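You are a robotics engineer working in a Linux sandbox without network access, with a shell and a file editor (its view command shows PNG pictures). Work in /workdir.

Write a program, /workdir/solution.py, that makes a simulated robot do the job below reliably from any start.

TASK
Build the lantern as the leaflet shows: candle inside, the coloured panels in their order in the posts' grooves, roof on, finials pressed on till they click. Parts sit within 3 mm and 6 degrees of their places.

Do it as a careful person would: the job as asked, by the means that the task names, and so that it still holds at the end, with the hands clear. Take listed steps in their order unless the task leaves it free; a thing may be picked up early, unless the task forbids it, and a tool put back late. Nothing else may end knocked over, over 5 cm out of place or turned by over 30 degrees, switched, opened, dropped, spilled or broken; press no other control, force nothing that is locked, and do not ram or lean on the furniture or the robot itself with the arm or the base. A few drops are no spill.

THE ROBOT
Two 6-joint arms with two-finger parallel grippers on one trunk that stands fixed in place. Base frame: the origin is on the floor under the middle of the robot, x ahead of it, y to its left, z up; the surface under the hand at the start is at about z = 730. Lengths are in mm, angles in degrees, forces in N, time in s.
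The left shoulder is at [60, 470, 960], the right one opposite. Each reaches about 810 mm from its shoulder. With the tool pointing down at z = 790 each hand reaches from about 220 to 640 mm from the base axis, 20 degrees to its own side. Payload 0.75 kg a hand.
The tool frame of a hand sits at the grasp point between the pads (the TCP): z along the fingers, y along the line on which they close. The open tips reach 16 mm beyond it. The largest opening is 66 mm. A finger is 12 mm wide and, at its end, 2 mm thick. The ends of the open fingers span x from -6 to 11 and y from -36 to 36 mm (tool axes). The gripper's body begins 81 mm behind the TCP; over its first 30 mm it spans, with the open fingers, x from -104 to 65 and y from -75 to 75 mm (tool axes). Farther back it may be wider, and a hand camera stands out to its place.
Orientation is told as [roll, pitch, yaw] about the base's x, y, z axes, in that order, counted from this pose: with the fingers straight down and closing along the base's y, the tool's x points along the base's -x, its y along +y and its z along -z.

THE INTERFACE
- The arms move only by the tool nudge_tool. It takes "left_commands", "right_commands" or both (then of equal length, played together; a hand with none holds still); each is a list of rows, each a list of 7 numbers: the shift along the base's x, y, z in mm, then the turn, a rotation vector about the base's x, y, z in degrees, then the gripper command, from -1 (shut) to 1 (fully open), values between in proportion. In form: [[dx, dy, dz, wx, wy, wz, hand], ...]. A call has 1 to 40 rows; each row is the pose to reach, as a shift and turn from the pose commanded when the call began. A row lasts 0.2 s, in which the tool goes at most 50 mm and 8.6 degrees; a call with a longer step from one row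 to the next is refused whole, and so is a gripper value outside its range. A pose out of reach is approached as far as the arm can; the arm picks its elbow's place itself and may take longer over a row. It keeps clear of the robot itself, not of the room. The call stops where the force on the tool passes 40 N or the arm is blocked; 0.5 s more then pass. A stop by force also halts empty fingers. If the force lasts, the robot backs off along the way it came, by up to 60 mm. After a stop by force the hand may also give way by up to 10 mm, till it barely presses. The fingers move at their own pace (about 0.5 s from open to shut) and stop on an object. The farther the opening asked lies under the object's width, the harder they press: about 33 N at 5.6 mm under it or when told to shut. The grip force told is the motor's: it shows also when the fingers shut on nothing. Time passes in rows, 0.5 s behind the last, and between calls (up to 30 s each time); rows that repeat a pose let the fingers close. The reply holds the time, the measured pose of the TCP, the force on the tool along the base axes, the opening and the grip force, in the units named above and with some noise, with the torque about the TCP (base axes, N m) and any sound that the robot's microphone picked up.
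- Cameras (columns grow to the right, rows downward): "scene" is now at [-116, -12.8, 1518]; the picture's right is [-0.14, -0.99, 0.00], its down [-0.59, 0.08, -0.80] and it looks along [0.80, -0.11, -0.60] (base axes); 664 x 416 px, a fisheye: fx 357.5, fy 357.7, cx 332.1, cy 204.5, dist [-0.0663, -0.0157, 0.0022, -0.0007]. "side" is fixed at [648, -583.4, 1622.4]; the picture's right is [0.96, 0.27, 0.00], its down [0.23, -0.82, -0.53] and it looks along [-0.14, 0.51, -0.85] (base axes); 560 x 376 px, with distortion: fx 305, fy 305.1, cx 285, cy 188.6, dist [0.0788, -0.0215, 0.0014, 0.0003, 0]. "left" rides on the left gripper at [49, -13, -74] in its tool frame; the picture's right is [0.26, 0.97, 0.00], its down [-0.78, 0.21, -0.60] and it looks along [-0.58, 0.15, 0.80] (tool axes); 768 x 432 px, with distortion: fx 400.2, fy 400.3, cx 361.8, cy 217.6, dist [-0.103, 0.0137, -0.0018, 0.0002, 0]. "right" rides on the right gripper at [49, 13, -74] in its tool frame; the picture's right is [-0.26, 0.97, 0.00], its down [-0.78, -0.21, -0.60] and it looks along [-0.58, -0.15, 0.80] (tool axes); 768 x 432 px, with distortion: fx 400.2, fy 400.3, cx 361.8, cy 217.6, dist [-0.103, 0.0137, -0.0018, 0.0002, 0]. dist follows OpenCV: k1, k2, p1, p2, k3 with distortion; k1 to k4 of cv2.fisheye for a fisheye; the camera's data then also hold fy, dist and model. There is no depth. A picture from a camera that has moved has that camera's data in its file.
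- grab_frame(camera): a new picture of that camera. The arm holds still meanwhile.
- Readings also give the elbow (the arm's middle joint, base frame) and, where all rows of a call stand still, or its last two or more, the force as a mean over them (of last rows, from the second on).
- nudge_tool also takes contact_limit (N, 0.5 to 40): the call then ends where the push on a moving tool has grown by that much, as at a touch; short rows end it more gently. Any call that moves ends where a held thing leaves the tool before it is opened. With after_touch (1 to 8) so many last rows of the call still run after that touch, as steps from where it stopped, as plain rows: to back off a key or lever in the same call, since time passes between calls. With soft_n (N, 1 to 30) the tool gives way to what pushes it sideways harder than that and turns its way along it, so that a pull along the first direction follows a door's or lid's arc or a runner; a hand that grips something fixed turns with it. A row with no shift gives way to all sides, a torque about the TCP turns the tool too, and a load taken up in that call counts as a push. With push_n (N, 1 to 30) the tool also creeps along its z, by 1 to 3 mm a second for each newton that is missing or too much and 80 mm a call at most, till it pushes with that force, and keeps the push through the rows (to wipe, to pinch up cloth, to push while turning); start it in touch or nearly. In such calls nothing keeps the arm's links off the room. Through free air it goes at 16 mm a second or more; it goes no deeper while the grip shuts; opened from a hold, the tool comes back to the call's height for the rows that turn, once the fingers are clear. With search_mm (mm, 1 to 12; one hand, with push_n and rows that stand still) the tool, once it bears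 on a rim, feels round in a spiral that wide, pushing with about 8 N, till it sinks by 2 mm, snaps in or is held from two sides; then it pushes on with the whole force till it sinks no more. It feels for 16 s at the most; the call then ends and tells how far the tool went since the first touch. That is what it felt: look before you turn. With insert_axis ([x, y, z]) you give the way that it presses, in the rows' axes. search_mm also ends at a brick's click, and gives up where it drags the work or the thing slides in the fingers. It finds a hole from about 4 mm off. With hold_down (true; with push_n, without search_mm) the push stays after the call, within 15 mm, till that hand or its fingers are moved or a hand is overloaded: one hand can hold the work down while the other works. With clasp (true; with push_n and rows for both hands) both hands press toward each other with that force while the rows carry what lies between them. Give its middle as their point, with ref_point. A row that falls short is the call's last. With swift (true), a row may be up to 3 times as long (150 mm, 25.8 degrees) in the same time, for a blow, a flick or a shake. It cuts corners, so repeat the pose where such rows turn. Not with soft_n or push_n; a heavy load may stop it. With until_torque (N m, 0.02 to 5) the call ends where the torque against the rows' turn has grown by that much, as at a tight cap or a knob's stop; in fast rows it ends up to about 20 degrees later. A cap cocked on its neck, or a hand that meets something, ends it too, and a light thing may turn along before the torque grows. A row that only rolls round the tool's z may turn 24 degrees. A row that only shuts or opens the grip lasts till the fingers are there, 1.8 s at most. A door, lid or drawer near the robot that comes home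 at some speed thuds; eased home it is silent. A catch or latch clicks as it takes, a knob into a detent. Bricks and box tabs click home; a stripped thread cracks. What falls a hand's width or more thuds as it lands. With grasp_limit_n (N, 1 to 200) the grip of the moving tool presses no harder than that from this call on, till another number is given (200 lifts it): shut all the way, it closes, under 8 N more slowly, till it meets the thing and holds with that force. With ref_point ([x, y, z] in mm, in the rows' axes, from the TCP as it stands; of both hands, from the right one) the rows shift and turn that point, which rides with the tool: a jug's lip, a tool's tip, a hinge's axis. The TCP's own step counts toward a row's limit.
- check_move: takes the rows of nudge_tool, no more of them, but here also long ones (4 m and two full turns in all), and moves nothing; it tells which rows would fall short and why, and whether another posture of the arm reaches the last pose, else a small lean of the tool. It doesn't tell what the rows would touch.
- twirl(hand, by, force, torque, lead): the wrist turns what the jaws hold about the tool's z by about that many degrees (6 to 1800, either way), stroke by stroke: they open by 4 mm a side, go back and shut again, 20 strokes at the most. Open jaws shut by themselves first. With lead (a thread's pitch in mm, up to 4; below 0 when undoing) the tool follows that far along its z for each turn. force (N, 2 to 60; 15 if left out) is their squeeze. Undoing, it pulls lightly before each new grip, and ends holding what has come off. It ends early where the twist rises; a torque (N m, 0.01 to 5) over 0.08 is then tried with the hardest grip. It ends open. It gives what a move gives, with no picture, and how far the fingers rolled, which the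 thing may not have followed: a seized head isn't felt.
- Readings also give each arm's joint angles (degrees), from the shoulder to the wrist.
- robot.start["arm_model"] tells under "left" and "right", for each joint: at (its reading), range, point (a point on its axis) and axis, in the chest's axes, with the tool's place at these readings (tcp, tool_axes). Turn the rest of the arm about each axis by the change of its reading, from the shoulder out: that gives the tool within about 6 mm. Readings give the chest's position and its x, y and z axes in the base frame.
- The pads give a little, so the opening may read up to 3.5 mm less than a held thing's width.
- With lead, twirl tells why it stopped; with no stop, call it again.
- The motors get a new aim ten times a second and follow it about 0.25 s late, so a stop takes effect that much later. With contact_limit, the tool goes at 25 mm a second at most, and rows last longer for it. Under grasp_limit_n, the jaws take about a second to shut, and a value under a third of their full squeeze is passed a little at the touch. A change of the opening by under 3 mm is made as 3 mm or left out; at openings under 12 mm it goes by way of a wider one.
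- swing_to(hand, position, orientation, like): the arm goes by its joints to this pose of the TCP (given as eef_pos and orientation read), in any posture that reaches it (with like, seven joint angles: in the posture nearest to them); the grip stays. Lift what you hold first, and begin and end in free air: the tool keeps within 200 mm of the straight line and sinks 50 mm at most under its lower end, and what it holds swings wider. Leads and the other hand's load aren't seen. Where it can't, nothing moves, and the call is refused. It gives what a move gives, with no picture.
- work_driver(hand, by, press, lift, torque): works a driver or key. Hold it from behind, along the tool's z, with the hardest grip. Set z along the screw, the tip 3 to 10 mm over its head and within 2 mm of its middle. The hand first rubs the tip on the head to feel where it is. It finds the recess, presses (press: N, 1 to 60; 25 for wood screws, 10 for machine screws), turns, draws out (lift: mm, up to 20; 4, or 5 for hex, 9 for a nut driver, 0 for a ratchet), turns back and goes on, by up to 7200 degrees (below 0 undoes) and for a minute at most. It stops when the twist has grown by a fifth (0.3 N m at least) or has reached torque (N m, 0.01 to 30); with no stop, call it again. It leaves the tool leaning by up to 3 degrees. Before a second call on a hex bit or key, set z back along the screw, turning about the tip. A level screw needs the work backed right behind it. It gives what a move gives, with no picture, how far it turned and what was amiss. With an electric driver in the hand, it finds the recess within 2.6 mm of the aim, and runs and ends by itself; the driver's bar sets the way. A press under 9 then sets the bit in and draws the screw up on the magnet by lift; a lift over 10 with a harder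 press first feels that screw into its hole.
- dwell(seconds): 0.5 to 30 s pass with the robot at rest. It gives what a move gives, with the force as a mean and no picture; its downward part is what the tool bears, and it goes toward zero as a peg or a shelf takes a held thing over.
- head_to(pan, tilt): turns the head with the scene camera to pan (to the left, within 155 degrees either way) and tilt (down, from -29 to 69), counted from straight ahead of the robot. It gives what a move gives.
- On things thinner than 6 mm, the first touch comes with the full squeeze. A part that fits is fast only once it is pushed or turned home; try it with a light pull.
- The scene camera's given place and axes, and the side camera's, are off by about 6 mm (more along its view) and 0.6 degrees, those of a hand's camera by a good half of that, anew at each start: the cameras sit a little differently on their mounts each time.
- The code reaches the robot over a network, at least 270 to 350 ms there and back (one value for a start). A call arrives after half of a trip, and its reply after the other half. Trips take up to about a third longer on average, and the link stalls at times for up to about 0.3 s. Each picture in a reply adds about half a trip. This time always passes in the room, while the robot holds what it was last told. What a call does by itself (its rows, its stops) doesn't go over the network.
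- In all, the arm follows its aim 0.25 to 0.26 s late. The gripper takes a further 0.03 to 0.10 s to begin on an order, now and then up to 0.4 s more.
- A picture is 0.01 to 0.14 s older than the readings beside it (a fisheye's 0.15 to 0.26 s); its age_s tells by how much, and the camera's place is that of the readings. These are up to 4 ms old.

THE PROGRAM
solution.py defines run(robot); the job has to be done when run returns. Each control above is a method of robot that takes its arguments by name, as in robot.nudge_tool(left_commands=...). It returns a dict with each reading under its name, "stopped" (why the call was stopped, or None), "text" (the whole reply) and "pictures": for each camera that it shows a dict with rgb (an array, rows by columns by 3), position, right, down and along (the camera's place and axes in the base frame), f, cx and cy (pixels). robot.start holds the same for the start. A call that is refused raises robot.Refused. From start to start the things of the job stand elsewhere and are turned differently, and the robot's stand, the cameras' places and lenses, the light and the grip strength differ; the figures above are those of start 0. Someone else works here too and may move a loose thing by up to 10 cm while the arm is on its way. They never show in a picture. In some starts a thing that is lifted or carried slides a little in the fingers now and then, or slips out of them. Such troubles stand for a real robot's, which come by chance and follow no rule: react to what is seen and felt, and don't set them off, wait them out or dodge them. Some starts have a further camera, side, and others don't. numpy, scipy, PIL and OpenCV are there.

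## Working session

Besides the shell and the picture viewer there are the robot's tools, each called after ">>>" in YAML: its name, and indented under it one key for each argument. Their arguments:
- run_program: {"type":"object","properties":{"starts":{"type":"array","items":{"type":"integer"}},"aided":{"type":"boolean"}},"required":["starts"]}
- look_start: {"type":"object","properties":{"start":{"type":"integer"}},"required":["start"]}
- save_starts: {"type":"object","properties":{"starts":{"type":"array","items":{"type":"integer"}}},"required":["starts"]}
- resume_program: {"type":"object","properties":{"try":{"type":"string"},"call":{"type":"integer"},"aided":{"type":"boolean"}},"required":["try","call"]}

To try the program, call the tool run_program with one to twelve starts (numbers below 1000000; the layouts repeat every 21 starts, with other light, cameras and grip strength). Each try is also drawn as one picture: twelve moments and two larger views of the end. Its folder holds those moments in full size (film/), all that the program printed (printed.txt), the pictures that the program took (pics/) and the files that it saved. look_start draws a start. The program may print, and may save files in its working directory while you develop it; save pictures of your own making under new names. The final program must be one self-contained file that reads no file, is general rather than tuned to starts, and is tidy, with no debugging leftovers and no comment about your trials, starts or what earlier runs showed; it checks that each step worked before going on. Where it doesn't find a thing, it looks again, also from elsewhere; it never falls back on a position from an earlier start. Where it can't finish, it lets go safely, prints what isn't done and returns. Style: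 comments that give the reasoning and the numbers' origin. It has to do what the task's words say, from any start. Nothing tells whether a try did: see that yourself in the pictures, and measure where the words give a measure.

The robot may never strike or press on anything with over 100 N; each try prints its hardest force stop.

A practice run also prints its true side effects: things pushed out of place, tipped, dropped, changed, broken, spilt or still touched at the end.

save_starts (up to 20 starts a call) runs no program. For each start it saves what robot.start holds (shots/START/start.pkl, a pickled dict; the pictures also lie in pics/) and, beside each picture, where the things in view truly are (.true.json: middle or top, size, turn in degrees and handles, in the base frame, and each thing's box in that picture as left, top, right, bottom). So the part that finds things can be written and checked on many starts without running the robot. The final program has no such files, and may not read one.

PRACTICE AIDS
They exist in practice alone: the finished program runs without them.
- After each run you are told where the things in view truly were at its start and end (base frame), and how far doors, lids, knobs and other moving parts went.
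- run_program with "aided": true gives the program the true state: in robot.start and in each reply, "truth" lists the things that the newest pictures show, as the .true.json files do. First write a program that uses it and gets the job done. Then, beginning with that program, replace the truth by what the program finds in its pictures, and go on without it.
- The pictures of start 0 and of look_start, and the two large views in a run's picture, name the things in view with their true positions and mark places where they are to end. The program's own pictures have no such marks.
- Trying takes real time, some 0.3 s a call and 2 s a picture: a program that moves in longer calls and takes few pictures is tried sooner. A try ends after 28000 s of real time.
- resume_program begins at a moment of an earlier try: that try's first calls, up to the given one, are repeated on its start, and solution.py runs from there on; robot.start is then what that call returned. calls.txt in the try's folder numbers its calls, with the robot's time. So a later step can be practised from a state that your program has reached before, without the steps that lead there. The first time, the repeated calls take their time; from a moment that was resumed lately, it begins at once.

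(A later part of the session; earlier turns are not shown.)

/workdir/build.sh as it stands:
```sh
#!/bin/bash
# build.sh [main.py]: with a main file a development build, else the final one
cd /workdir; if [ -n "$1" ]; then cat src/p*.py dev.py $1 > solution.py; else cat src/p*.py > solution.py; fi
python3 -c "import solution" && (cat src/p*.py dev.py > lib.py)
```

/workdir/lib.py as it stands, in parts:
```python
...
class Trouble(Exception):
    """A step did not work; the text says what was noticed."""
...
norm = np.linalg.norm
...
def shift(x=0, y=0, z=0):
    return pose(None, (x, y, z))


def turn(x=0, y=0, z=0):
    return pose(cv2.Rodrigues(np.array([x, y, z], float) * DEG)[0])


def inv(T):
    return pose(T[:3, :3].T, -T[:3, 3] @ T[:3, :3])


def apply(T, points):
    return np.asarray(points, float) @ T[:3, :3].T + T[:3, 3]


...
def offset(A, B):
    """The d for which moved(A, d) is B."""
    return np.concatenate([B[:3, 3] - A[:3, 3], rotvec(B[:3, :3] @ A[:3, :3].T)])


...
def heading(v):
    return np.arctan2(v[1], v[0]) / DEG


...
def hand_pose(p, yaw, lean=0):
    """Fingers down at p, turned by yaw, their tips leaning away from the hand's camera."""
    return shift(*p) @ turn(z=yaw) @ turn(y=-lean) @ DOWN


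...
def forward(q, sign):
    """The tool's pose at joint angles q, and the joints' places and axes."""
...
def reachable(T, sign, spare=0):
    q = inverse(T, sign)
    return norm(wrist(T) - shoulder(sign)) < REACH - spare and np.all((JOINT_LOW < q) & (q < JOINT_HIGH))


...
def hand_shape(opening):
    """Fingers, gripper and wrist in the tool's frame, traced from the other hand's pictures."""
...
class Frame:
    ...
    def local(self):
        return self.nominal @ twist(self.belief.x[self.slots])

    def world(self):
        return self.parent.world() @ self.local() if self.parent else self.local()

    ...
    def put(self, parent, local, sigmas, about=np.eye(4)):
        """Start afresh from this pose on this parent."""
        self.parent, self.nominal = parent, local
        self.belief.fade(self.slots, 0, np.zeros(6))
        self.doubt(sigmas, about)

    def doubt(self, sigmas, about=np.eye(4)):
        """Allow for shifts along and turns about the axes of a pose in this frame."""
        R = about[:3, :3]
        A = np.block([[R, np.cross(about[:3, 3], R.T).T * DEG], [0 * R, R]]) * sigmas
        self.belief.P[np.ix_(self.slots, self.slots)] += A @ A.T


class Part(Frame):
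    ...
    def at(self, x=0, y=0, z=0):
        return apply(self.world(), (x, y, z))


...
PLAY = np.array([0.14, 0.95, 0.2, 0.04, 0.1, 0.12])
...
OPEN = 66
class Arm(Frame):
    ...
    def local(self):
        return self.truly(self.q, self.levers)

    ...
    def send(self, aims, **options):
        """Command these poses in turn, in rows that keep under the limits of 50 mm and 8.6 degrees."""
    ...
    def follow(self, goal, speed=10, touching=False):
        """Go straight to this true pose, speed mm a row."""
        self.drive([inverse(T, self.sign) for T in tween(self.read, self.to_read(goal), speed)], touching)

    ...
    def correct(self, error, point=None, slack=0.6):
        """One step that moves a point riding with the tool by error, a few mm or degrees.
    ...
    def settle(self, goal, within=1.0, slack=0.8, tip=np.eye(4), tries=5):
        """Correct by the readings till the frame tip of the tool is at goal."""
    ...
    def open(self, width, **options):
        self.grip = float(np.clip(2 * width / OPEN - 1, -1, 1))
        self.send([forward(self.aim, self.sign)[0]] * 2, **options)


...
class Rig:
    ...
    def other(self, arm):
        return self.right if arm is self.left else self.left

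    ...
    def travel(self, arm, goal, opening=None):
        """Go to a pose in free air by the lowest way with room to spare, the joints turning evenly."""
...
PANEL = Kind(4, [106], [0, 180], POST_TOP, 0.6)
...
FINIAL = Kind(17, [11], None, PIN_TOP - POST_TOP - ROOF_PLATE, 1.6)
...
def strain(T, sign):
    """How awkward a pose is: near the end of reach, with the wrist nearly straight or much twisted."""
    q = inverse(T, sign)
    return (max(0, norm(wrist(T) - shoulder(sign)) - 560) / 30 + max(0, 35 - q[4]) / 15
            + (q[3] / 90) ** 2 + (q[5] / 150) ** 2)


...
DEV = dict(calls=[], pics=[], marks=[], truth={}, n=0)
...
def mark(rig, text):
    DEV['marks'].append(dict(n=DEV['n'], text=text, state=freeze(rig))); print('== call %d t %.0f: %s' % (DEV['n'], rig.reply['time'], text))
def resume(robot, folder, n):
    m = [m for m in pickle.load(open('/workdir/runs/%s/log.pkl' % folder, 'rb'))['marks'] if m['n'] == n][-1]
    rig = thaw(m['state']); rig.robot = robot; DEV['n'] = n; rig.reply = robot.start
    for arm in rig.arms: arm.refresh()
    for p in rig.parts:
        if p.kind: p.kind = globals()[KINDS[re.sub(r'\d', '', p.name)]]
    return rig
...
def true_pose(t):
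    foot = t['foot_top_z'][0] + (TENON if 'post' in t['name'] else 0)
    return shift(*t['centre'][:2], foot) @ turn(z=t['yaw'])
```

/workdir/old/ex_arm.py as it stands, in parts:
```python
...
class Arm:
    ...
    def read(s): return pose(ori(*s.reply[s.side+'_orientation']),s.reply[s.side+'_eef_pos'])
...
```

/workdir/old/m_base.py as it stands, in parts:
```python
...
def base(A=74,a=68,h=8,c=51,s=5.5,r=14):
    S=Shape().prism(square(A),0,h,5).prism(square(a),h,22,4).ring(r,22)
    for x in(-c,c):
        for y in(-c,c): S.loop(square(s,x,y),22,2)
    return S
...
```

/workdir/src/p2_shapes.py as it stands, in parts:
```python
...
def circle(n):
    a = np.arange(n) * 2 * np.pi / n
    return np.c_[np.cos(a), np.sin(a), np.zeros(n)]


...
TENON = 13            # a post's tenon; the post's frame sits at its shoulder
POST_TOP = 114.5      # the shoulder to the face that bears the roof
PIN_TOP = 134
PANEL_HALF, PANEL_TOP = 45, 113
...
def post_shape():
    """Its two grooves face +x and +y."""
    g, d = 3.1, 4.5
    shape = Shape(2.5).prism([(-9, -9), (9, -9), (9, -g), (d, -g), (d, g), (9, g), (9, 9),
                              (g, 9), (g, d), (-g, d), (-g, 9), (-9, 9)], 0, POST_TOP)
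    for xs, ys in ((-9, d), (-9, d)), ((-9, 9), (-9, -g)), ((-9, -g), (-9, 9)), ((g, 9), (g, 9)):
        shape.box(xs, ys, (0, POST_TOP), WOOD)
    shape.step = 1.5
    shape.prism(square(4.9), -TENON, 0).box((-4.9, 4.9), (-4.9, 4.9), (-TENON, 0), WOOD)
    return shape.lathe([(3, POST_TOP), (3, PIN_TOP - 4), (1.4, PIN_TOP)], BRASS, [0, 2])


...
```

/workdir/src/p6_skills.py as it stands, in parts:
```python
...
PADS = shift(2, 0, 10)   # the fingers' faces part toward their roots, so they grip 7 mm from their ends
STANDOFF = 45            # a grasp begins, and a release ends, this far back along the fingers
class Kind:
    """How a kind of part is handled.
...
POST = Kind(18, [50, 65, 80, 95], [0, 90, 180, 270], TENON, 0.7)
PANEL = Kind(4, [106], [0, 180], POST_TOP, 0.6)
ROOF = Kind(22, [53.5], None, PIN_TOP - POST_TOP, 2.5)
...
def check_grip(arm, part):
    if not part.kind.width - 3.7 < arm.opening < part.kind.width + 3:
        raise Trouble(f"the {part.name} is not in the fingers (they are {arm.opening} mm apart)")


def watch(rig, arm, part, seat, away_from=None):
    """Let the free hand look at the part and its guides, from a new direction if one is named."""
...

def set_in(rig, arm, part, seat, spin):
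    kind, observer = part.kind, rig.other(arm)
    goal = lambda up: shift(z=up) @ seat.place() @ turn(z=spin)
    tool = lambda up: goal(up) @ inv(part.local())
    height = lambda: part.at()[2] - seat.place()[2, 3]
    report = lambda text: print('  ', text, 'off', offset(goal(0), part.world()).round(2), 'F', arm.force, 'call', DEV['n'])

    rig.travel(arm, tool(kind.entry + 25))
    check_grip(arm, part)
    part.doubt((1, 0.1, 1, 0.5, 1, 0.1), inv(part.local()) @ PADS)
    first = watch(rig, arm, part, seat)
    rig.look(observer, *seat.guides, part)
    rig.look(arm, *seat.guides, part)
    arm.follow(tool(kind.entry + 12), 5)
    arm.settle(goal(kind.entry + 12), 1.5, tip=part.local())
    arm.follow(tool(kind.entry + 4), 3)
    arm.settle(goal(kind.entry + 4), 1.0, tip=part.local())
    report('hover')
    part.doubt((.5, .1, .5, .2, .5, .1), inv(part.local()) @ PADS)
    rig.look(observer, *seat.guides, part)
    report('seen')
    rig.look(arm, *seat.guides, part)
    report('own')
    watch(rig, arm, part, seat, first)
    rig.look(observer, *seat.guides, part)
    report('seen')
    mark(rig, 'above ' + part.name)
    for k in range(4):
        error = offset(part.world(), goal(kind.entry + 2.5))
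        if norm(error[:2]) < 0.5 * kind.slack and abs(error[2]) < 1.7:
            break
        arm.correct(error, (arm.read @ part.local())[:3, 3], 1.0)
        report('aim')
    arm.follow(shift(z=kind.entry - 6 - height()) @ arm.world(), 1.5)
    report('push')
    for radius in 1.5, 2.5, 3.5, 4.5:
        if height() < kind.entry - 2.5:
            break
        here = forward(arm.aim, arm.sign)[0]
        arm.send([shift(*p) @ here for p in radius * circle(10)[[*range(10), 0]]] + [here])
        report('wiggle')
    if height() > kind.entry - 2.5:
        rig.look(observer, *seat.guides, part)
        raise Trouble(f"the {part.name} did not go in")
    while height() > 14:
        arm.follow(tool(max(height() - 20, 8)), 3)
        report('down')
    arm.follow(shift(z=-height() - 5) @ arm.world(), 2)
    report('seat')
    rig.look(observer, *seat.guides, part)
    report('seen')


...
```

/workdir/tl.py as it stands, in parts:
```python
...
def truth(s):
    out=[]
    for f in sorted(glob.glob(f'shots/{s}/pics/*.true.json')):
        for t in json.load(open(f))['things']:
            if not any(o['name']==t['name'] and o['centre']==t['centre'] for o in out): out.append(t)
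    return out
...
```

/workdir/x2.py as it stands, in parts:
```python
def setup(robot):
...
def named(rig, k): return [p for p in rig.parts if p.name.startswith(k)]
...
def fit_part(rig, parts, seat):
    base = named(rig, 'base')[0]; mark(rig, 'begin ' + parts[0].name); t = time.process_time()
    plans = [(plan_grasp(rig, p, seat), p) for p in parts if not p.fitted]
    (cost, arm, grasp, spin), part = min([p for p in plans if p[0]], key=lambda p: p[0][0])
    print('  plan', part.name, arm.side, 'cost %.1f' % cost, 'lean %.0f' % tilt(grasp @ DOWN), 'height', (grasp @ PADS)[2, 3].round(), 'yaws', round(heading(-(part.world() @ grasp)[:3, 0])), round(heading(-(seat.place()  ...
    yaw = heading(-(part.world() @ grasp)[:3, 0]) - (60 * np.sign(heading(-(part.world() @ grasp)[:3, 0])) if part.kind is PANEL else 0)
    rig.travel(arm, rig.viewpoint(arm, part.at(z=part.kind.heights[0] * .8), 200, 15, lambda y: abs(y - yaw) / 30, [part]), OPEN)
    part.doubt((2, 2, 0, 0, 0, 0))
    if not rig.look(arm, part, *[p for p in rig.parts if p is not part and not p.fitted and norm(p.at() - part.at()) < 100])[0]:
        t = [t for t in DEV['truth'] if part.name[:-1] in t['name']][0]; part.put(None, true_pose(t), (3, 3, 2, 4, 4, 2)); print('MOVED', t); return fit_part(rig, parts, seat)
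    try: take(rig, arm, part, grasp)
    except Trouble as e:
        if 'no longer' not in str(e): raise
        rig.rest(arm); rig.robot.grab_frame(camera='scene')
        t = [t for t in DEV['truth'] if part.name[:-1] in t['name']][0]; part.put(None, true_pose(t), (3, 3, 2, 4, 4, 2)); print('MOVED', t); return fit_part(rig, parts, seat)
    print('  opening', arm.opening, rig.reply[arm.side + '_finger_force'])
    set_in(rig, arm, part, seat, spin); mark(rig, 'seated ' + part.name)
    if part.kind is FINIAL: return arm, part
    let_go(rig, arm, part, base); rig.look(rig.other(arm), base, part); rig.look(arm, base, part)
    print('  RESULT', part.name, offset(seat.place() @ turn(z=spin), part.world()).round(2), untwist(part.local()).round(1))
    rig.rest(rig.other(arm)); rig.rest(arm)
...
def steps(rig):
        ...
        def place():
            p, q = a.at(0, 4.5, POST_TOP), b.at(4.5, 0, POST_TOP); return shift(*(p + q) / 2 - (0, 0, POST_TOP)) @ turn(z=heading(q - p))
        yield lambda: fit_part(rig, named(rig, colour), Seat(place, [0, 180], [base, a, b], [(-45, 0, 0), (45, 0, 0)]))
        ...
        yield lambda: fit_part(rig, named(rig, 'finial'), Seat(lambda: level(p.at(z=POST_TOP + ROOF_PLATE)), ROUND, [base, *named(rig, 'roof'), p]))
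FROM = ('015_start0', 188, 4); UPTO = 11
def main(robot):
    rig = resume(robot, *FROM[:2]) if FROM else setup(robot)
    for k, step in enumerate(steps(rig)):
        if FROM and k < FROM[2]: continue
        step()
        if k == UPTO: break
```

View /workdir/v/a.png

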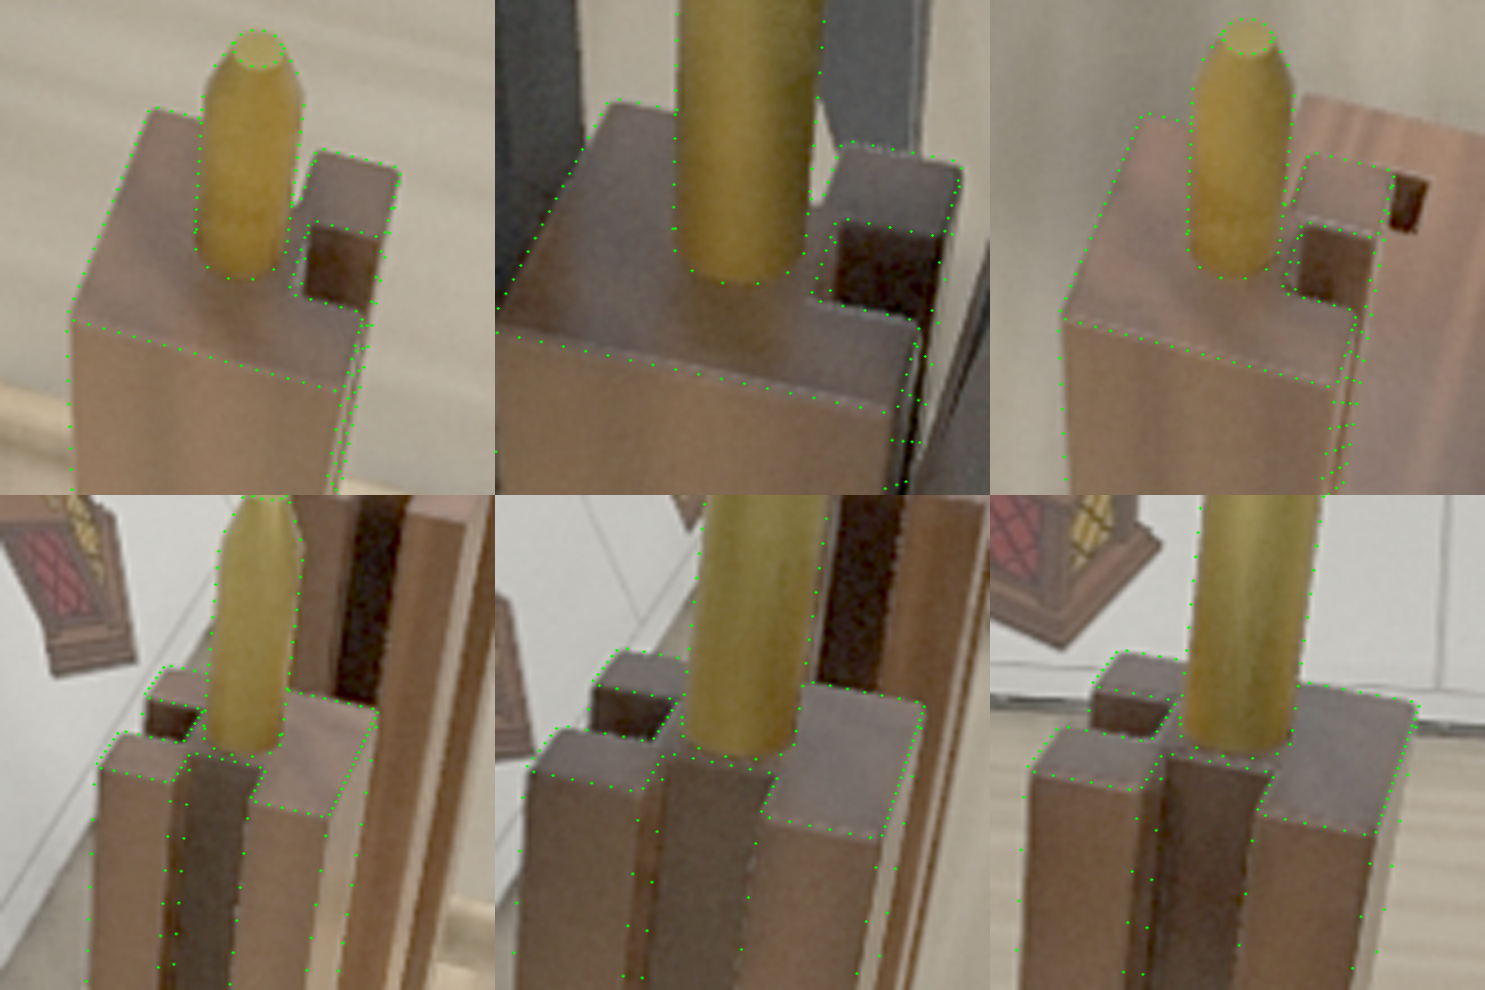

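```bash
cd /workdir
python3 - <<'E'
s=open('src/p2_shapes.py').read()
s=s.replace("g, d = 3.1, 4.5","g, d = 3, 4").replace("POST_TOP = 114.5 ","POST_TOP = 114.2 ").replace("PIN_TOP = 134","PIN_TOP = 133.6")
open('src/p2_shapes.py','w').write(s)
s=open('src/p6_skills.py').read()
a=s.index("def set_in(")
s=s[:a]+'''def set_in(rig, arm, part, seat, spin):
    kind, observer = part.kind, rig.other(arm)
    goal = lambda up: shift(z=up) @ seat.place() @ turn(z=spin)
    tool = lambda up: goal(up) @ inv(part.local())
    height = lambda: part.at()[2] - seat.place()[2, 3]
    report = lambda text: print('  ', text, 'off', offset(goal(0), part.world()).round(2), 'F', arm.force, 'lag', (arm.lag / PLAY).round(1), 'call', DEV['n'])

    def steer(down, slack=1.5):
        error = offset(part.world(), goal(0))
        error[2] = -down
        arm.correct(error, (arm.read @ part.local())[:3, 3], slack)

    def look():
        part.doubt((.7, .1, .7, .3, .7, .1), inv(part.local()) @ PADS)
        rig.look(observer, *seat.guides, part)
        rig.look(arm, *seat.guides, part)

    rig.travel(arm, tool(kind.entry + 25))
    check_grip(arm, part)
    first = watch(rig, arm, part, seat)
    look()
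    for attempt in range(6):
        arm.follow(tool(kind.entry + 12), 5)
        arm.settle(goal(kind.entry + 12), 1.5, tip=part.local())
        arm.follow(tool(kind.entry + 4), 3)
        free = arm.force[2]
        report('hover')
        look()
        report('seen')
        mark(rig, 'above ' + part.name)
        for k in range(8):
            if norm(offset(part.world(), goal(0))[:2]) < 0.5 * kind.slack and height() < kind.entry + 3:
                break
            steer(np.clip(height() - kind.entry - 2, 0, 1.5), 0.8)
            report('aim')
        for k in range(4):
            steer(min(3.5, height() - kind.entry + 3))
            report('push')
            if height() < kind.entry - 2 or arm.force[2] > free + 2.5:
                break
        for radius in (2, 3, 3, 4) if kind is POST else ():
            if height() < kind.entry - 2:
                break
            error = offset(part.world(), goal(0))
            here = shift(*error[:2], np.clip(arm.force[2] - free - 4, -2, 2)) @ forward(arm.aim, arm.sign)[0]
            arm.send([shift(*radius * (1 - k / 20) * circle(8)[k % 8]) @ here for k in range(21)])
            report('wiggle')
        if height() < kind.entry - 2:
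            break
        look()
        report('blocked')
        arm.follow(shift(z=8) @ arm.world(), 3, touching=True)
        first = watch(rig, arm, part, seat, first)
    else:
        raise Trouble(f"the {part.name} did not go in")
    while height() > 14:
        before = height()
        arm.follow(tool(max(height() - 20, 8)), 3, touching=True)
        report('down')
        if before - height() < 2:
            look()
            raise Trouble(f"the {part.name} sticks")
    arm.follow(shift(z=-height() - 2.5) @ arm.world(), 2, touching=True)
    report('seat')
    look()
    report('seen')


def let_go(rig, arm, part, base):
    arm.follow(arm.world(), touching=True)
    part.put(base, inv(base.world()) @ part.world(), (1, 1, 1.5, 1.5, 1.5, 1.5))
    arm.open(part.kind.width + 14)
    arm.follow(arm.world() @ shift(z=-STANDOFF), 6, touching=True)
    arm.open(OPEN)
    part.fitted = True
'''
s=s.replace("PANEL = Kind(4, [106], [0, 180], POST_TOP, 0.6)","PANEL = Kind(4, [106], [0, 180], POST_TOP, 1.0)")
open('src/p6_skills.py','w').write(s)
s=open('x2.py').read()
s=s.replace("FROM = ('015_start0', 188, 4)","FROM = ('016_start0', 226, 5)").replace("a.at(0, 4.5, POST_TOP), b.at(4.5, 0, POST_TOP)","a.at(0, 4, POST_TOP), b.at(4, 0, POST_TOP)")
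s=s.replace("    print('  RESULT'","    if part.kind is POST: part.put(base, inv(base.world()) @ shift(*part.at()[:2], seat.place()[2, 3]) @ turn(z=heading(part.world()[:3, 0])), (.5, .5, .2, .2, .2, 1.5))\n    print('  RESULT'")
s=s.replace("rig = resume(robot, *FROM[:2]) if FROM else setup(robot)","""rig = resume(robot, *FROM[:2]) if FROM else setup(robot)
    for p in named(rig, 'post'):
        if p.fitted: p.put(rig.parts[0], inv(rig.parts[0].world()) @ shift(*p.at()[:2], rig.parts[0].at(z=22)[2]) @ turn(z=heading(p.world()[:3, 0])), (1, 1, .2, .2, .2, 1.5))""")
open('x2.py','w').write(s)
E
./build.sh x2.py
```

```text
(no output)
```

>>> resume_program:
  try: "016_start0"
  call: 226
  aided: true

```text
start 0: the program ran to its end; ended at 820 s after 230 calls; force stops 0; side effects: lantern panel0 is still touched; lantern post3 is still touched; picture: runs/018_start0/film.png
truly, at the start (base frame, mm): lantern base middle [564.0, -75.0, 741.0], turned -90.0 degrees; candle holder middle [498.0, 263.0, 751.0], turned -90.0 degrees; battery candle middle [498.0, 193.0, 754.0], turned -90.0 degrees; grooved post middle [593.0, 253.0, 812.0], turned -90.0 degrees; red panel middle [558.0, -277.0, 792.0], turned -90.0 degrees; grooved post middle [593.0, 193.0, 812.0], turned 0.0 degrees; yellow panel middle [470.0, -277.0, 792.0], turned -90.0 degrees; grooved post middle [593.0, 133.0, 812.0], turned 0.0 degrees; green panel middle [602.0, -277.0, 792.0], turned -90.0 degrees; grooved post middle [593.0, 73.0, 812.0], turned -90.0 degrees; blue panel middle [514.0, -277.0, 792.0], turned -90.0 degrees; domed roof middle [538.0, -417.0, 766.0], turned -90.0 degrees; brass finial middle [473.0, 123.0, 751.0], turned -90.0 degrees; brass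 finial middle [473.0, 68.0, 751.0], turned -90.0 degrees; brass finial middle [525.0, 123.0, 751.0], turned -90.0 degrees; brass finial middle [525.0, 68.0, 751.0], turned -90.0 degrees
truly, at the end (base frame, mm): lantern base middle [312.0, -3.0, 741.0], turned -105.0 degrees; candle holder middle [312.0, -3.0, 753.0], turned -176.0 degrees; battery candle middle [311.0, -3.0, 779.0], turned -14.0 degrees; grooved post middle [377.0, 32.0, 813.0], turned 166.0 degrees; red panel middle [264.0, 9.0, 823.0], turned -104.0 degrees; grooved post middle [351.0, -65.0, 813.0], turned 74.0 degrees; yellow panel middle [300.0, -51.0, 808.0], turned 166.0 degrees; grooved post middle [252.0, -39.0, 813.0], turned -17.0 degrees; green panel middle [364.0, -16.0, 808.0], turned -105.0 degrees; grooved post middle [225.0, 73.0, 796.0], turned -106.0 degrees; blue panel middle [328.0, 83.0, 751.0], turned 168.0 degrees; domed roof middle [536.0, -417.0, 766.0], turned -89.0 degrees; brass finial middle [471.0, 123.0, 751.0], turned -89.0 degrees; brass finial middle [471.0, 68.0, 751.0], turned -89.0 degrees; brass finial middle [523.0, 124.0, 751.0], turned -89.0 degrees; brass finial middle [523.0, 69.0, 751.0], turned -89.0 degrees
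sh off [  0.21   0.22 113.09  -0.07   0.2    0.1 ] F [2.3 4.8 4.2] lag [ 0.3  0.5  1.   0.7 -1.   0.2] call 446
   push off [ -0.26  -0.   110.31  -0.13   0.32   0.09] F [0.9 5.4 2.5] lag [ 1.   0.4  1.  -1.  -1.   1. ] call 447
   down off [-0.75 -0.2  91.06 -0.23  0.29  0.11] F [ 5.  12.6  2.1] lag [ 1. -1.  1. -1. -1.  1.] call 448
   down off [-1.23 -0.43 71.89 -0.05  0.15  0.03] F [ 4.2 10.6  1.8] lag [ 1.  -0.7  1.  -1.  -1.   1. ] call 449
   down off [-1.83  0.03 55.13  0.37  0.15  0.05] F [2.1 2.6 2.5] lag [ 0.7  1.   1.  -1.  -1.   0.6] call 450
   down off [-1.67 -0.05 39.05  0.44  0.02 -0.01] F [1.1 2.6 3.1] lag [ 0.5  1.   1.  -1.  -1.   1. ] call 451
   down off [-1.7  -0.28 21.99  0.38  0.15  0.13] F [-1.6 -1.9  0.3] lag [ 0.1  1.   1.  -1.  -1.   0.5] call 452
   down off [-0.6  -1.14 14.39  0.36  0.05  0.31] F [-0.1 -0.5  5.5] lag [ 0.2  1.   1.  -1.  -1.   1. ] call 453
   down off [-0.2  -1.05 13.89  0.36  0.05 -0.09] F [ -3.7 -10.2   2.1] lag [ 1.  1. -1. -1. -1.  1.] call 454
   pic 46 base0: False found 0.39 surprise 2.0 n 262 move [ 0.8 -0.8  0.1 -0.  -0.1 -0.2] [] 0.2s
   pic 46 post2: True found 0.80 surprise 1.3 n 213 move [-0.1  0.   0.4  0.1  0.  -0.1] [] 0.0s
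   pic 46 post3: False found 0.18 surprise 2.5 n 216 move [-0.5 -0.  -0.   0.  -0.3 -0.1] [] 0.1s
   pic 46 red0: True found 0.78 surprise 2.1 n 216 move [-0.6  1.7 -0.3  0.2  0.5  0.2] [] 0.1s
   pic 47 base0: True found 0.67 surprise 0.4 n 61 move [-0.2 -0.  -0.  -0.   0.  -0. ] [] 0.2s
   pic 47 post2: not in view
   pic 47 post3: False found 0.11 surprise 1.6 n 30 move [ 0.2  0.3  0.2 -0.  -0.   0.3] [] 0.1s
   pic 47 red0: False found 0.45 surprise 0.8 n 109 move [ 0.2  0.2 -0.2  0.1 -0.   0.1] [] 0.1s
Traceback (most recent call last):
  File "solution.py", line 1162, in run
    try: main(Recorder(robot))
         ~~~~^^^^^^^^^^^^^^^^^
  File "solution.py", line 1243, in main
    step()
    ~~~~^^
  File "solution.py", line 1231, in <lambda>
    yield lambda: fit_part(rig, named(rig, colour), Seat(place, [0, 180], [base, a, b], [(-45, 0, 0), (45, 0, 0)]))
                  ~~~~~~~~^^^^^^^^^^^^^^^^^^^^^^^^^^^^^^^^^^^^^^^^^^^^^^^^^^^^^^^^^^^^^^^^^^^^^^^^^^^^^^^^^^^^^^^^^
  File "solution.py", line 1213, in fit_part
    set_in(rig, arm, part, seat, spin); mark(rig, 'seated ' + part.name)
    ~~~~~~^^^^^^^^^^^^^^^^^^^^^^^^^^^^
  File "solution.py", line 1074, in set_in
    raise Trouble(f"the {part.name} sticks")
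<run_path>.Trouble: the red0 sticks
cpu 24 s, 48 pictures
```

```bash
cd /workdir && cut -c1-125 runs/018_start0/printed.txt | grep -v ": True" | sed 's/  */ /g' | head -75; python3 show.py 018 4 6 7 8 12 13 17 18 -n 2 -k 0.9
```

```text
== call 226 t 433: begin post0
 plan post3 left cost 3.5 lean 30 height 80.0 yaws 0 -15 0.1s
 opening 17.0 32.6
 hover off [-0.61 0.81 16.38 0.13 0.03 0.03] F [-1. 0.2 2.4] lag [-1. 1. 1. -1. -1. 1.] call 242
 seen off [-0.63 1.51 15.23 0.13 0.07 0.05] F [-1. 0.2 2.4] lag [-1. 1. 1. -1. -1. 1.] call 244
== call 244 t 464: above post3
 aim off [-0.53 1.2 14.82 0.31 0.38 -0.08] F [-1.7 7.3 0.3] lag [-0.2 1. -1. 1. 1. -1. ] call 245
 aim off [ 0.88 0.09 14.32 0.31 0.38 -0.08] F [-1.4 7.5 1.3] lag [-0.2 1. -1. 1. 1. -1. ] call 246
 aim off [ 1.31 -0.18 14.21 0.39 0.36 0.07] F [-1.1 5.9 -0.4] lag [ 1. 0.9 -0.2 0.5 0.7 0.9] call 247
 aim off [ 0.13 -0.54 14.7 0.48 0.34 0.12] F [-1.1 5.6 -0.3] lag [ 0.7 0.9 -0.5 1. 1. -0.2] call 248
 aim off [-0.18 -0.99 15.1 0.59 0.4 0.07] F [-1.5 6.1 0. ] lag [-1. 0.6 -0.1 -0.2 -0.1 -1. ] call 249
 aim off [-0.55 -1.51 13.52 0.02 0.28 -0.22] F [ 2.1 -8.8 -3. ] lag [ 1. -1. 1. -1. -1. 1.] call 250
 aim off [-0.32 -0.28 14.73 -0.15 0.33 -0.22] F [ 2. -8.9 -2.5] lag [-1. -1. 1. -1. -1. -0.2] call 251
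 aim off [ 0.64 -0.02 14.73 -0.18 0.23 -0.22] F [ 0.8 -8.2 -2.2] lag [-0.8 -1. 0.9 1. -0.5 -1. ] call 252
 push off [-0.13 -0.57 11.86 -0.85 0.04 -0.07] F [ 1. -5.4 0.2] lag [ 0.8 -0.1 1. -1. -1. 1. ] call 253
 push off [-0.16 -0.27 9.79 -1.23 -0.05 -0.26] F [ 1. -5.6 -0.6] lag [-1. 0.1 1. -1. -1. 1. ] call 254
 seat off [ 0.56 -1.51 1.42 -1.77 -0.09 -0.35] F [-0.7 0.3 7.6] lag [-1. 1. 1. -1. -1. 1.] call 255
 seen off [-0.18 -0.02 0.66 -1.07 0.59 -0.24] F [-0.7 0.3 7.6] lag [-1. 1. 1. -1. -1. 1.] call 257
== call 257 t 479: seated post3
 RESULT post3 [ 0.22 -0.2 0. -0.1 0.1 -0.34] [-49.7 49.9 22. -0.2 -0. -90.3]
== call 265 t 496: begin blue0
 plan blue0 right cost 6.6 lean 55 height 106.0 yaws 90 -15 0.1s
 opening 2.8 32.8
 pic 13 base0: not in view
 pic 13 post3: not in view
 pic 13 post0: not in view
 hover off [ 0.81 1.5 124.7 0.52 -0.26 -0.46] F [ 2.6 15.7 4.7] lag [-0.8 -1. 1. -1. -1. 1. ] call 292
 pic 14 blue0: False found 0.16 surprise 2.6 n 273 move [ 3.3 0.4 -1.4 0.1 -0.9 -0.1] [] 0.2s
 pic 15 base0: not in view
 pic 15 post3: not in view
 pic 15 post0: not in view
 pic 15 blue0: False found 0.23 surprise 2.0 n 92 move [ 0.6 -0.1 1.3 -0.1 -0.3 0.2] [] 0.1s
 seen off [ 0.57 1.36 125.31 0.48 -0.23 -0.35] F [ 2.6 15.7 4.7] lag [-0.8 -1. 1. -1. -1. 1. ] call 294
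== call 294 t 544: above blue0
 aim off [ 1.06 0.46 124.7 0.34 -0.3 0. ] F [ 1.3 14.5 5.2] lag [-1. -1. 1. 1. -1. -1.] call 295
 aim off [ -0.21 0.05 124.61 0.35 -0.42 -0.12] F [ 2.6 14.5 6. ] lag [ 0.5 -0.9 1. 1. -0.8 1. ] call 296
 aim off [ -0.01 0.68 124.51 0.47 -0.46 0.14] F [ 0.9 12.9 5.9] lag [-1. -0.8 1. 1. -1. 0.5] call 297
 aim off [ 0.04 0.47 124.5 0.41 -0.44 0.06] F [ 2.1 12.6 4.6] lag [-1. -1. 1. 0.8 -1. 1. ] call 298
 aim off [ 0.21 -0.33 124.62 0.48 -0.58 0.02] F [ 2.2 14. 6.2] lag [-1. -1. 1. 1. -1. 1.] call 299
 aim off [ -0.11 -0.64 121.57 -0.06 0.17 0.18] F [ -2.3 -13.4 3.5] lag [-0.5 1. -1. 1. 1. -1. ] call 300
 aim off [ -0.67 -0.59 120.07 -0.13 0.3 0.21] F [-1.5 -5.8 5. ] lag [-0.5 1. -1. -1. 1. -1. ] call 301
 aim off [ 0.38 0.1 117.17 -0.34 0.38 0.19] F [ -2.3 -12.6 3. ] lag [-0.6 1. -1. -1. -0.8 -1. ] call 302
 push off [ 0.47 0.16 114.98 -0.08 0.28 -0.11] F [1.4 6.2 6.6] lag [ 1. 0.9 1. 0.5 -1. 1. ] call 303
 push off [ 0.36 0.12 112.49 -0.08 0.27 -0.22] F [1.5 4.4 7.1] lag [ 1. 0.7 1. 0.6 -1. 1. ] call 304
 push off [ 0.27 0.1 111.69 -0.08 0.27 -0.23] F [0.9 4.5 6.9] lag [ 1. 0.7 1. 0.7 -1. 1. ] call 305
 down off [ 3.66 1.15 98.08 0.59 -0.67 -0.4 ] F [2.7 5.2 7.7] lag [ 1. 1. 1. -1. -1. 1.] call 306
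 down off [ 4.9 1.52 88.86 0.91 -1.05 -0.88] F [2.6 1.8 6.8] lag [ 1. 1. 1. 1. -1. 1.] call 307
 down off [ 4.27 1.08 77.09 0.75 -0.89 -0.85] F [ 2. -4.5 4.6] lag [ 1. 1. 1. 1. -1. 1.] call 308
 down off [ 2.34 0.18 61.2 0.39 -0.33 -0.42] F [1.3 4.2 3.2] lag [ 1. 1. 1. 1. -1. 1.] call 309
 down off [ 0.7 0.29 44.58 0.28 -0.31 -0.72] F [0.5 2.7 2.1] lag [ 1. 1. 1. 1. -1. 1.] call 310
 down off [-0.14 0.75 28.04 0.16 -0.18 -0.51] F [-0.5 3.2 2.5] lag [ 0.8 1. 1. 0.2 -1. 1. ] call 311
 down off [-0.74 1.24 10.81 0.49 -0.13 -0.75] F [0.6 4.1 1.6] lag [ 0. 1. 1. -1. -1. 1.] call 312
 seat off [-0.62 0.6 2.36 0.74 -0.26 -1.46] F [-0.6 -1.6 4.6] lag [ 0. 1. 1. -1. -1. 1.] call 313
 pic 16 post3: False found 0.16 surprise 0.2 n 129 move [-0. 0. -0. 0. 0. -0.] [] 0.0s
 pic 16 blue0: False found 0.13 surprise 1.2 n 178 move [-0.8 -0.2 0.2 -0. -0.4 0. ] [] 0.2s
 pic 17 base0: not in view
 pic 17 post3: False found 0.24 surprise 3.7 n 83 move [-1.7 -0.7 -1. 0. -0.2 1. ] [] 0.2s
 pic 17 blue0: not in view
 seen off [-0.88 -0.29 2.32 0.73 -0.39 -1.54] F [-0.6 -1.6 4.6] lag [ 0. 1. 1. -1. -1. 1.] call 315
== call 315 t 576: seated blue0
 pic 18 blue0: False found 0.23 surprise 1.4 n 224 move [-0.4 -0.6 -1.8 0.3 0.2 -0.6] [] 0.2s
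 pic 19 base0: not in view
 RESULT blue0 [ 0.18 -1.02 3.1 -0.96 -0.84 -5.5 ] [ 0.6 48.3 25.2 -1.5 1.2 174.1]
== call 323 t 595: begin green0
 plan green0 right cost 0.6 lean 5 height 106.0 yaws 90 76 0.0s
 opening 2.8 33.1
 pic 22 base0: not in view
 pic 23 base0: not in view
 pic 23 post1: not in view
 hover off [ -1.45 -0.3 118.17 -0.13 0.19 0.04] F [ 7.4 12.1 3.7] lag [ 0.2 -0.6 1. 0.2 -1. 1. ] call 345
 pic 24 base0: not in view
 pic 25 base0: not in view
 pic 25 post1: not in view
 seen off [ -2.56 -0.75 117.91 -0.12 0.11 -0.04] F [ 7.4 12.1 3.7] lag [ 0.2 -0.6 1. 0.2 -1. 1. ] call 347
== call 347 t 632: above green0
```

View /workdir/v/a.png

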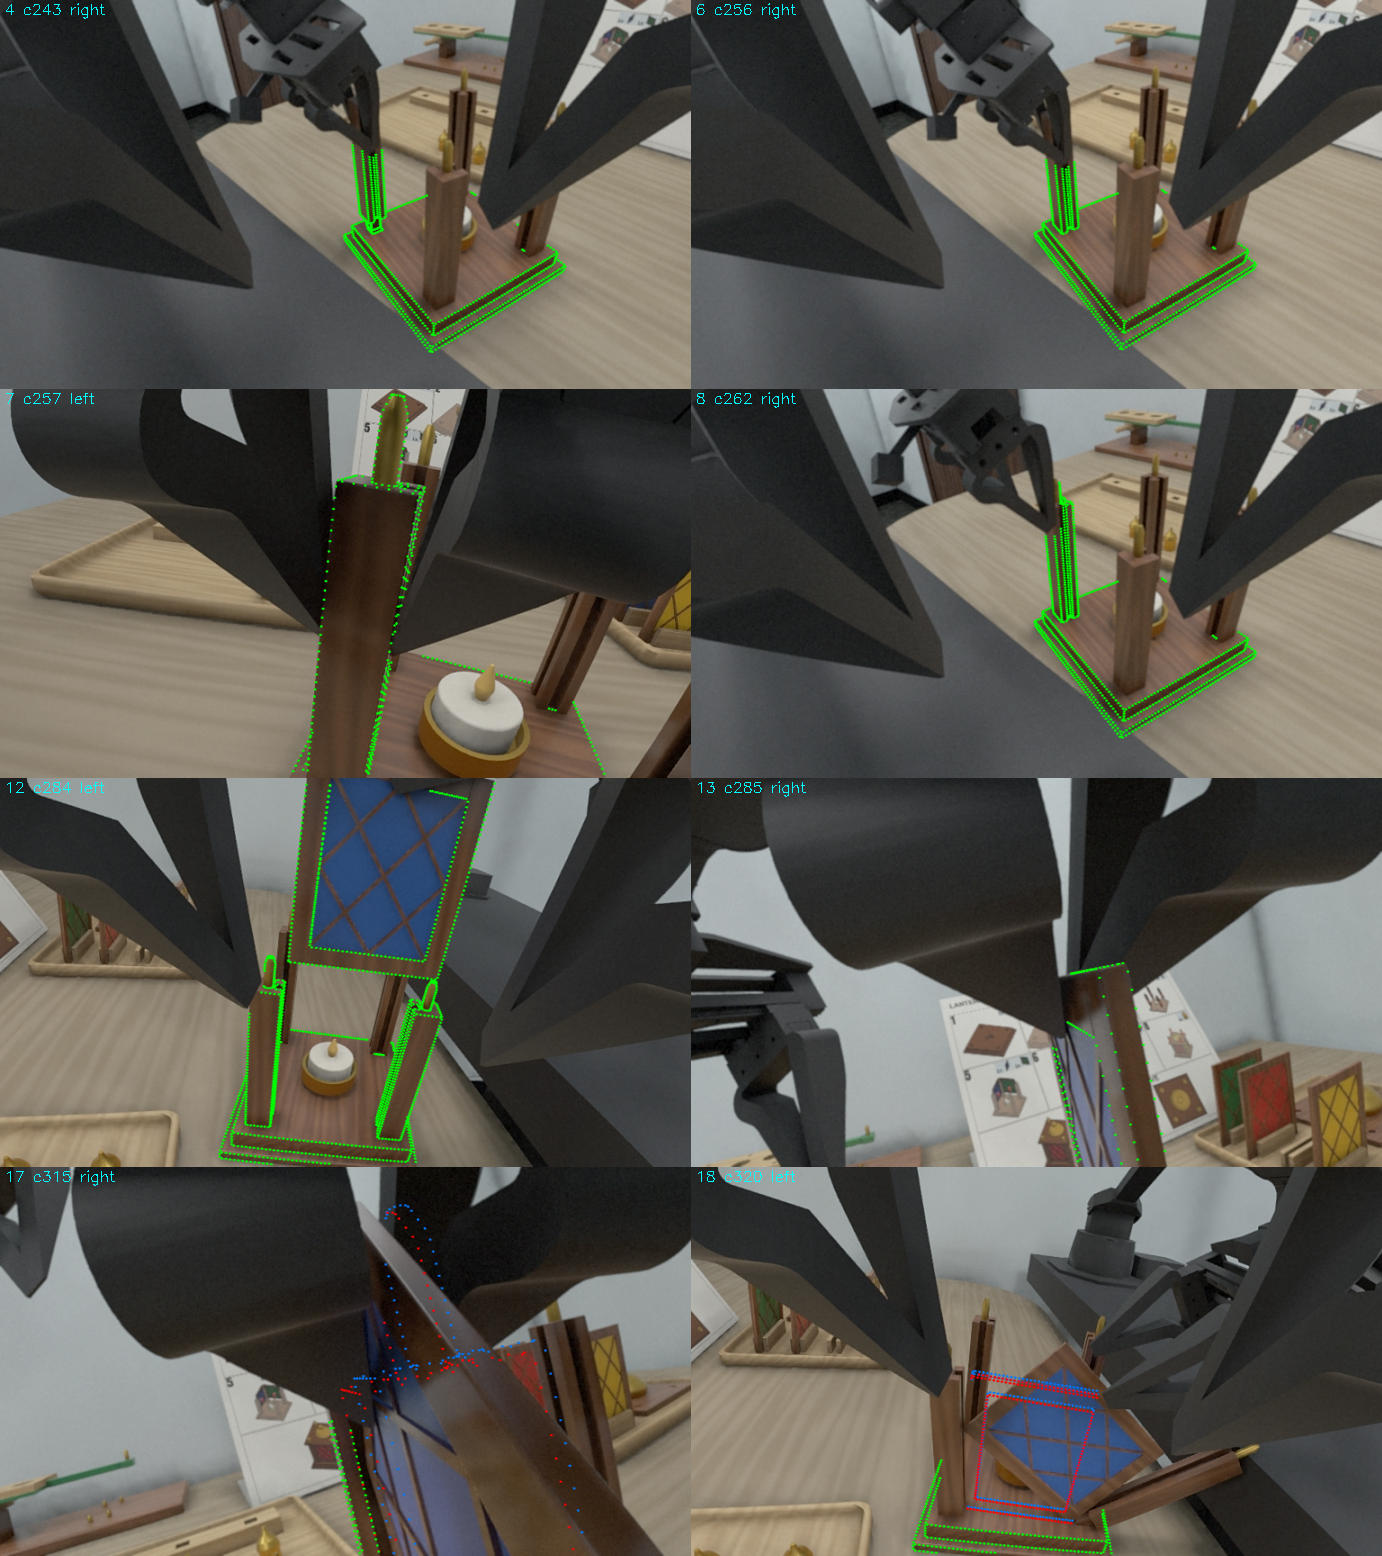

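```bash
cd /workdir
cat > q.py <<'E'
from lib import *
import tl, sys
from scipy.optimize import linear_sum_assignment as lsa
PANEL.heights=[96]; POST.heights=[95,80,65,50]
def best(source,place,kind,turns,sign,clear):
    out=(20,99,0,0)
    for (rank,height),yaw,lean in itertools.product(enumerate(kind.heights),kind.yaws or range(0,360,30),range(0,56,5)):
        c=lean/25+rank/8
        if c>out[0]: continue
        g=hand_pose((0,0,height),yaw,lean)@inv(PADS); t=source@g
        if not(reachable(t,sign) and reachable(shift(z=20)@t,sign)): continue
        c+=strain(t,sign)
        for s in turns:
            p=place@turn(z=s)@g
            if c>out[0] or not(reachable(p,sign) and reachable(shift(z=clear+10)@p,sign)): continue
            x,_,z=apply(p,hand_shape(40).corners).T; room=np.maximum(x-168,z-860).min()
            if room<3: continue
            tot=c+strain(shift(z=clear)@p,sign)+max(0,15-room)/10
            if tot<out[0]: out=(tot,lean,height,round(heading(-p[:3,0])))
    return out
T={s:tl.truth(s) for s in (0,1)}
for xb,yb,yaw in [(x,y,a) for x in (305,330) for y in (0,-25,-50) for a in (0,15)]:
    B=shift(xb,yb,752)@turn(z=yaw); line=''
    for s in T:
        get=lambda n:[true_pose(t) for t in T[s] if n in t['name']]
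        C=[[best(p,B@shift(50*c[0],50*c[1])@turn(z=180-90*k),POST,[0],1,13) for k,c in enumerate([(1,1),(1,-1),(-1,-1),(-1,1)])] for p in get('post')]
        i,j=lsa(np.array(C)[:,:,0]); posts=[C[a][b] for a,b in zip(i,j)]
        pan=[best(get(n)[0],B@turn(z=a)@shift(0,50),PANEL,[0,180],-1,134) for n,a in (('blue',0),('green',-90),('yellow',180),('red',90))]
        fin=best(get('finial')[0],B@shift(50,-50,122),FINIAL,range(0,360,30),1,12)
        line+=' | posts %s %.1f pan %s %.1f fin %d'%([int(p[1]) for p in posts],sum(p[0] for p in posts),[int(p[1]) for p in pan],sum(p[0] for p in pan),fin[1])
    print(xb,yb,yaw,line,flush=True)
E
time python3 q.py
```

```text
305 0 0  | posts [10, 15, 30, 30] 7.2 pan [20, 15, 0, 0] 4.3 fin 15 | posts [15, 25, 40, 45] 10.5 pan [20, 15, 0, 0] 4.4 fin 15
305 0 15  | posts [10, 15, 25, 30] 8.4 pan [25, 20, 0, 0] 3.7 fin 15 | posts [15, 25, 40, 45] 13.0 pan [25, 20, 0, 0] 4.0 fin 15
305 -25 0  | posts [10, 35, 25, 30] 8.0 pan [10, 10, 0, 0] 3.3 fin 20 | posts [15, 25, 40, 45] 11.0 pan [10, 10, 0, 0] 3.3 fin 20
305 -25 15  | posts [10, 15, 30, 30] 9.2 pan [15, 15, 0, 0] 2.8 fin 20 | posts [15, 25, 40, 45] 13.9 pan [15, 15, 0, 0] 2.9 fin 20
305 -50 0  | posts [10, 20, 45, 35] 9.3 pan [10, 5, 0, 0] 2.6 fin 25 | posts [15, 25, 45, 45] 12.4 pan [5, 0, 0, 0] 2.2 fin 25
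305 -50 15  | posts [10, 20, 25, 99] 23.5 pan [5, 10, 0, 0] 2.3 fin 25 | posts [15, 25, 30, 99] 25.7 pan [5, 5, 0, 0] 2.0 fin 25
330 0 0  | posts [10, 15, 35, 30] 7.3 pan [25, 20, 0, 5] 4.9 fin 20 | posts [15, 25, 40, 45] 10.2 pan [25, 20, 0, 5] 5.1 fin 20
330 0 15  | posts [10, 15, 30, 30] 8.9 pan [25, 25, 0, 0] 4.3 fin 15 | posts [15, 25, 40, 45] 13.0 pan [25, 25, 0, 0] 4.6 fin 20
330 -25 0  | posts [10, 35, 25, 35] 8.4 pan [15, 15, 0, 0] 3.7 fin 25 | posts [15, 25, 40, 45] 11.0 pan [15, 15, 0, 0] 3.8 fin 25
330 -25 15  | posts [10, 20, 25, 99] 23.6 pan [15, 20, 0, 0] 3.3 fin 25 | posts [15, 25, 30, 99] 25.8 pan [15, 20, 0, 0] 3.5 fin 20
330 -50 0  | posts [10, 20, 50, 35] 9.6 pan [15, 10, 0, 0] 2.9 fin 30 | posts [15, 25, 50, 45] 12.3 pan [10, 5, 0, 0] 2.8 fin 30
330 -50 15  | posts [10, 25, 25, 99] 23.5 pan [10, 15, 0, 0] 2.6 fin 30 | posts [15, 25, 30, 99] 25.7 pan [10, 10, 0, 0] 2.6 fin 30
real	0m9.228s
user	0m8.801s
sys	0m0.136s
```

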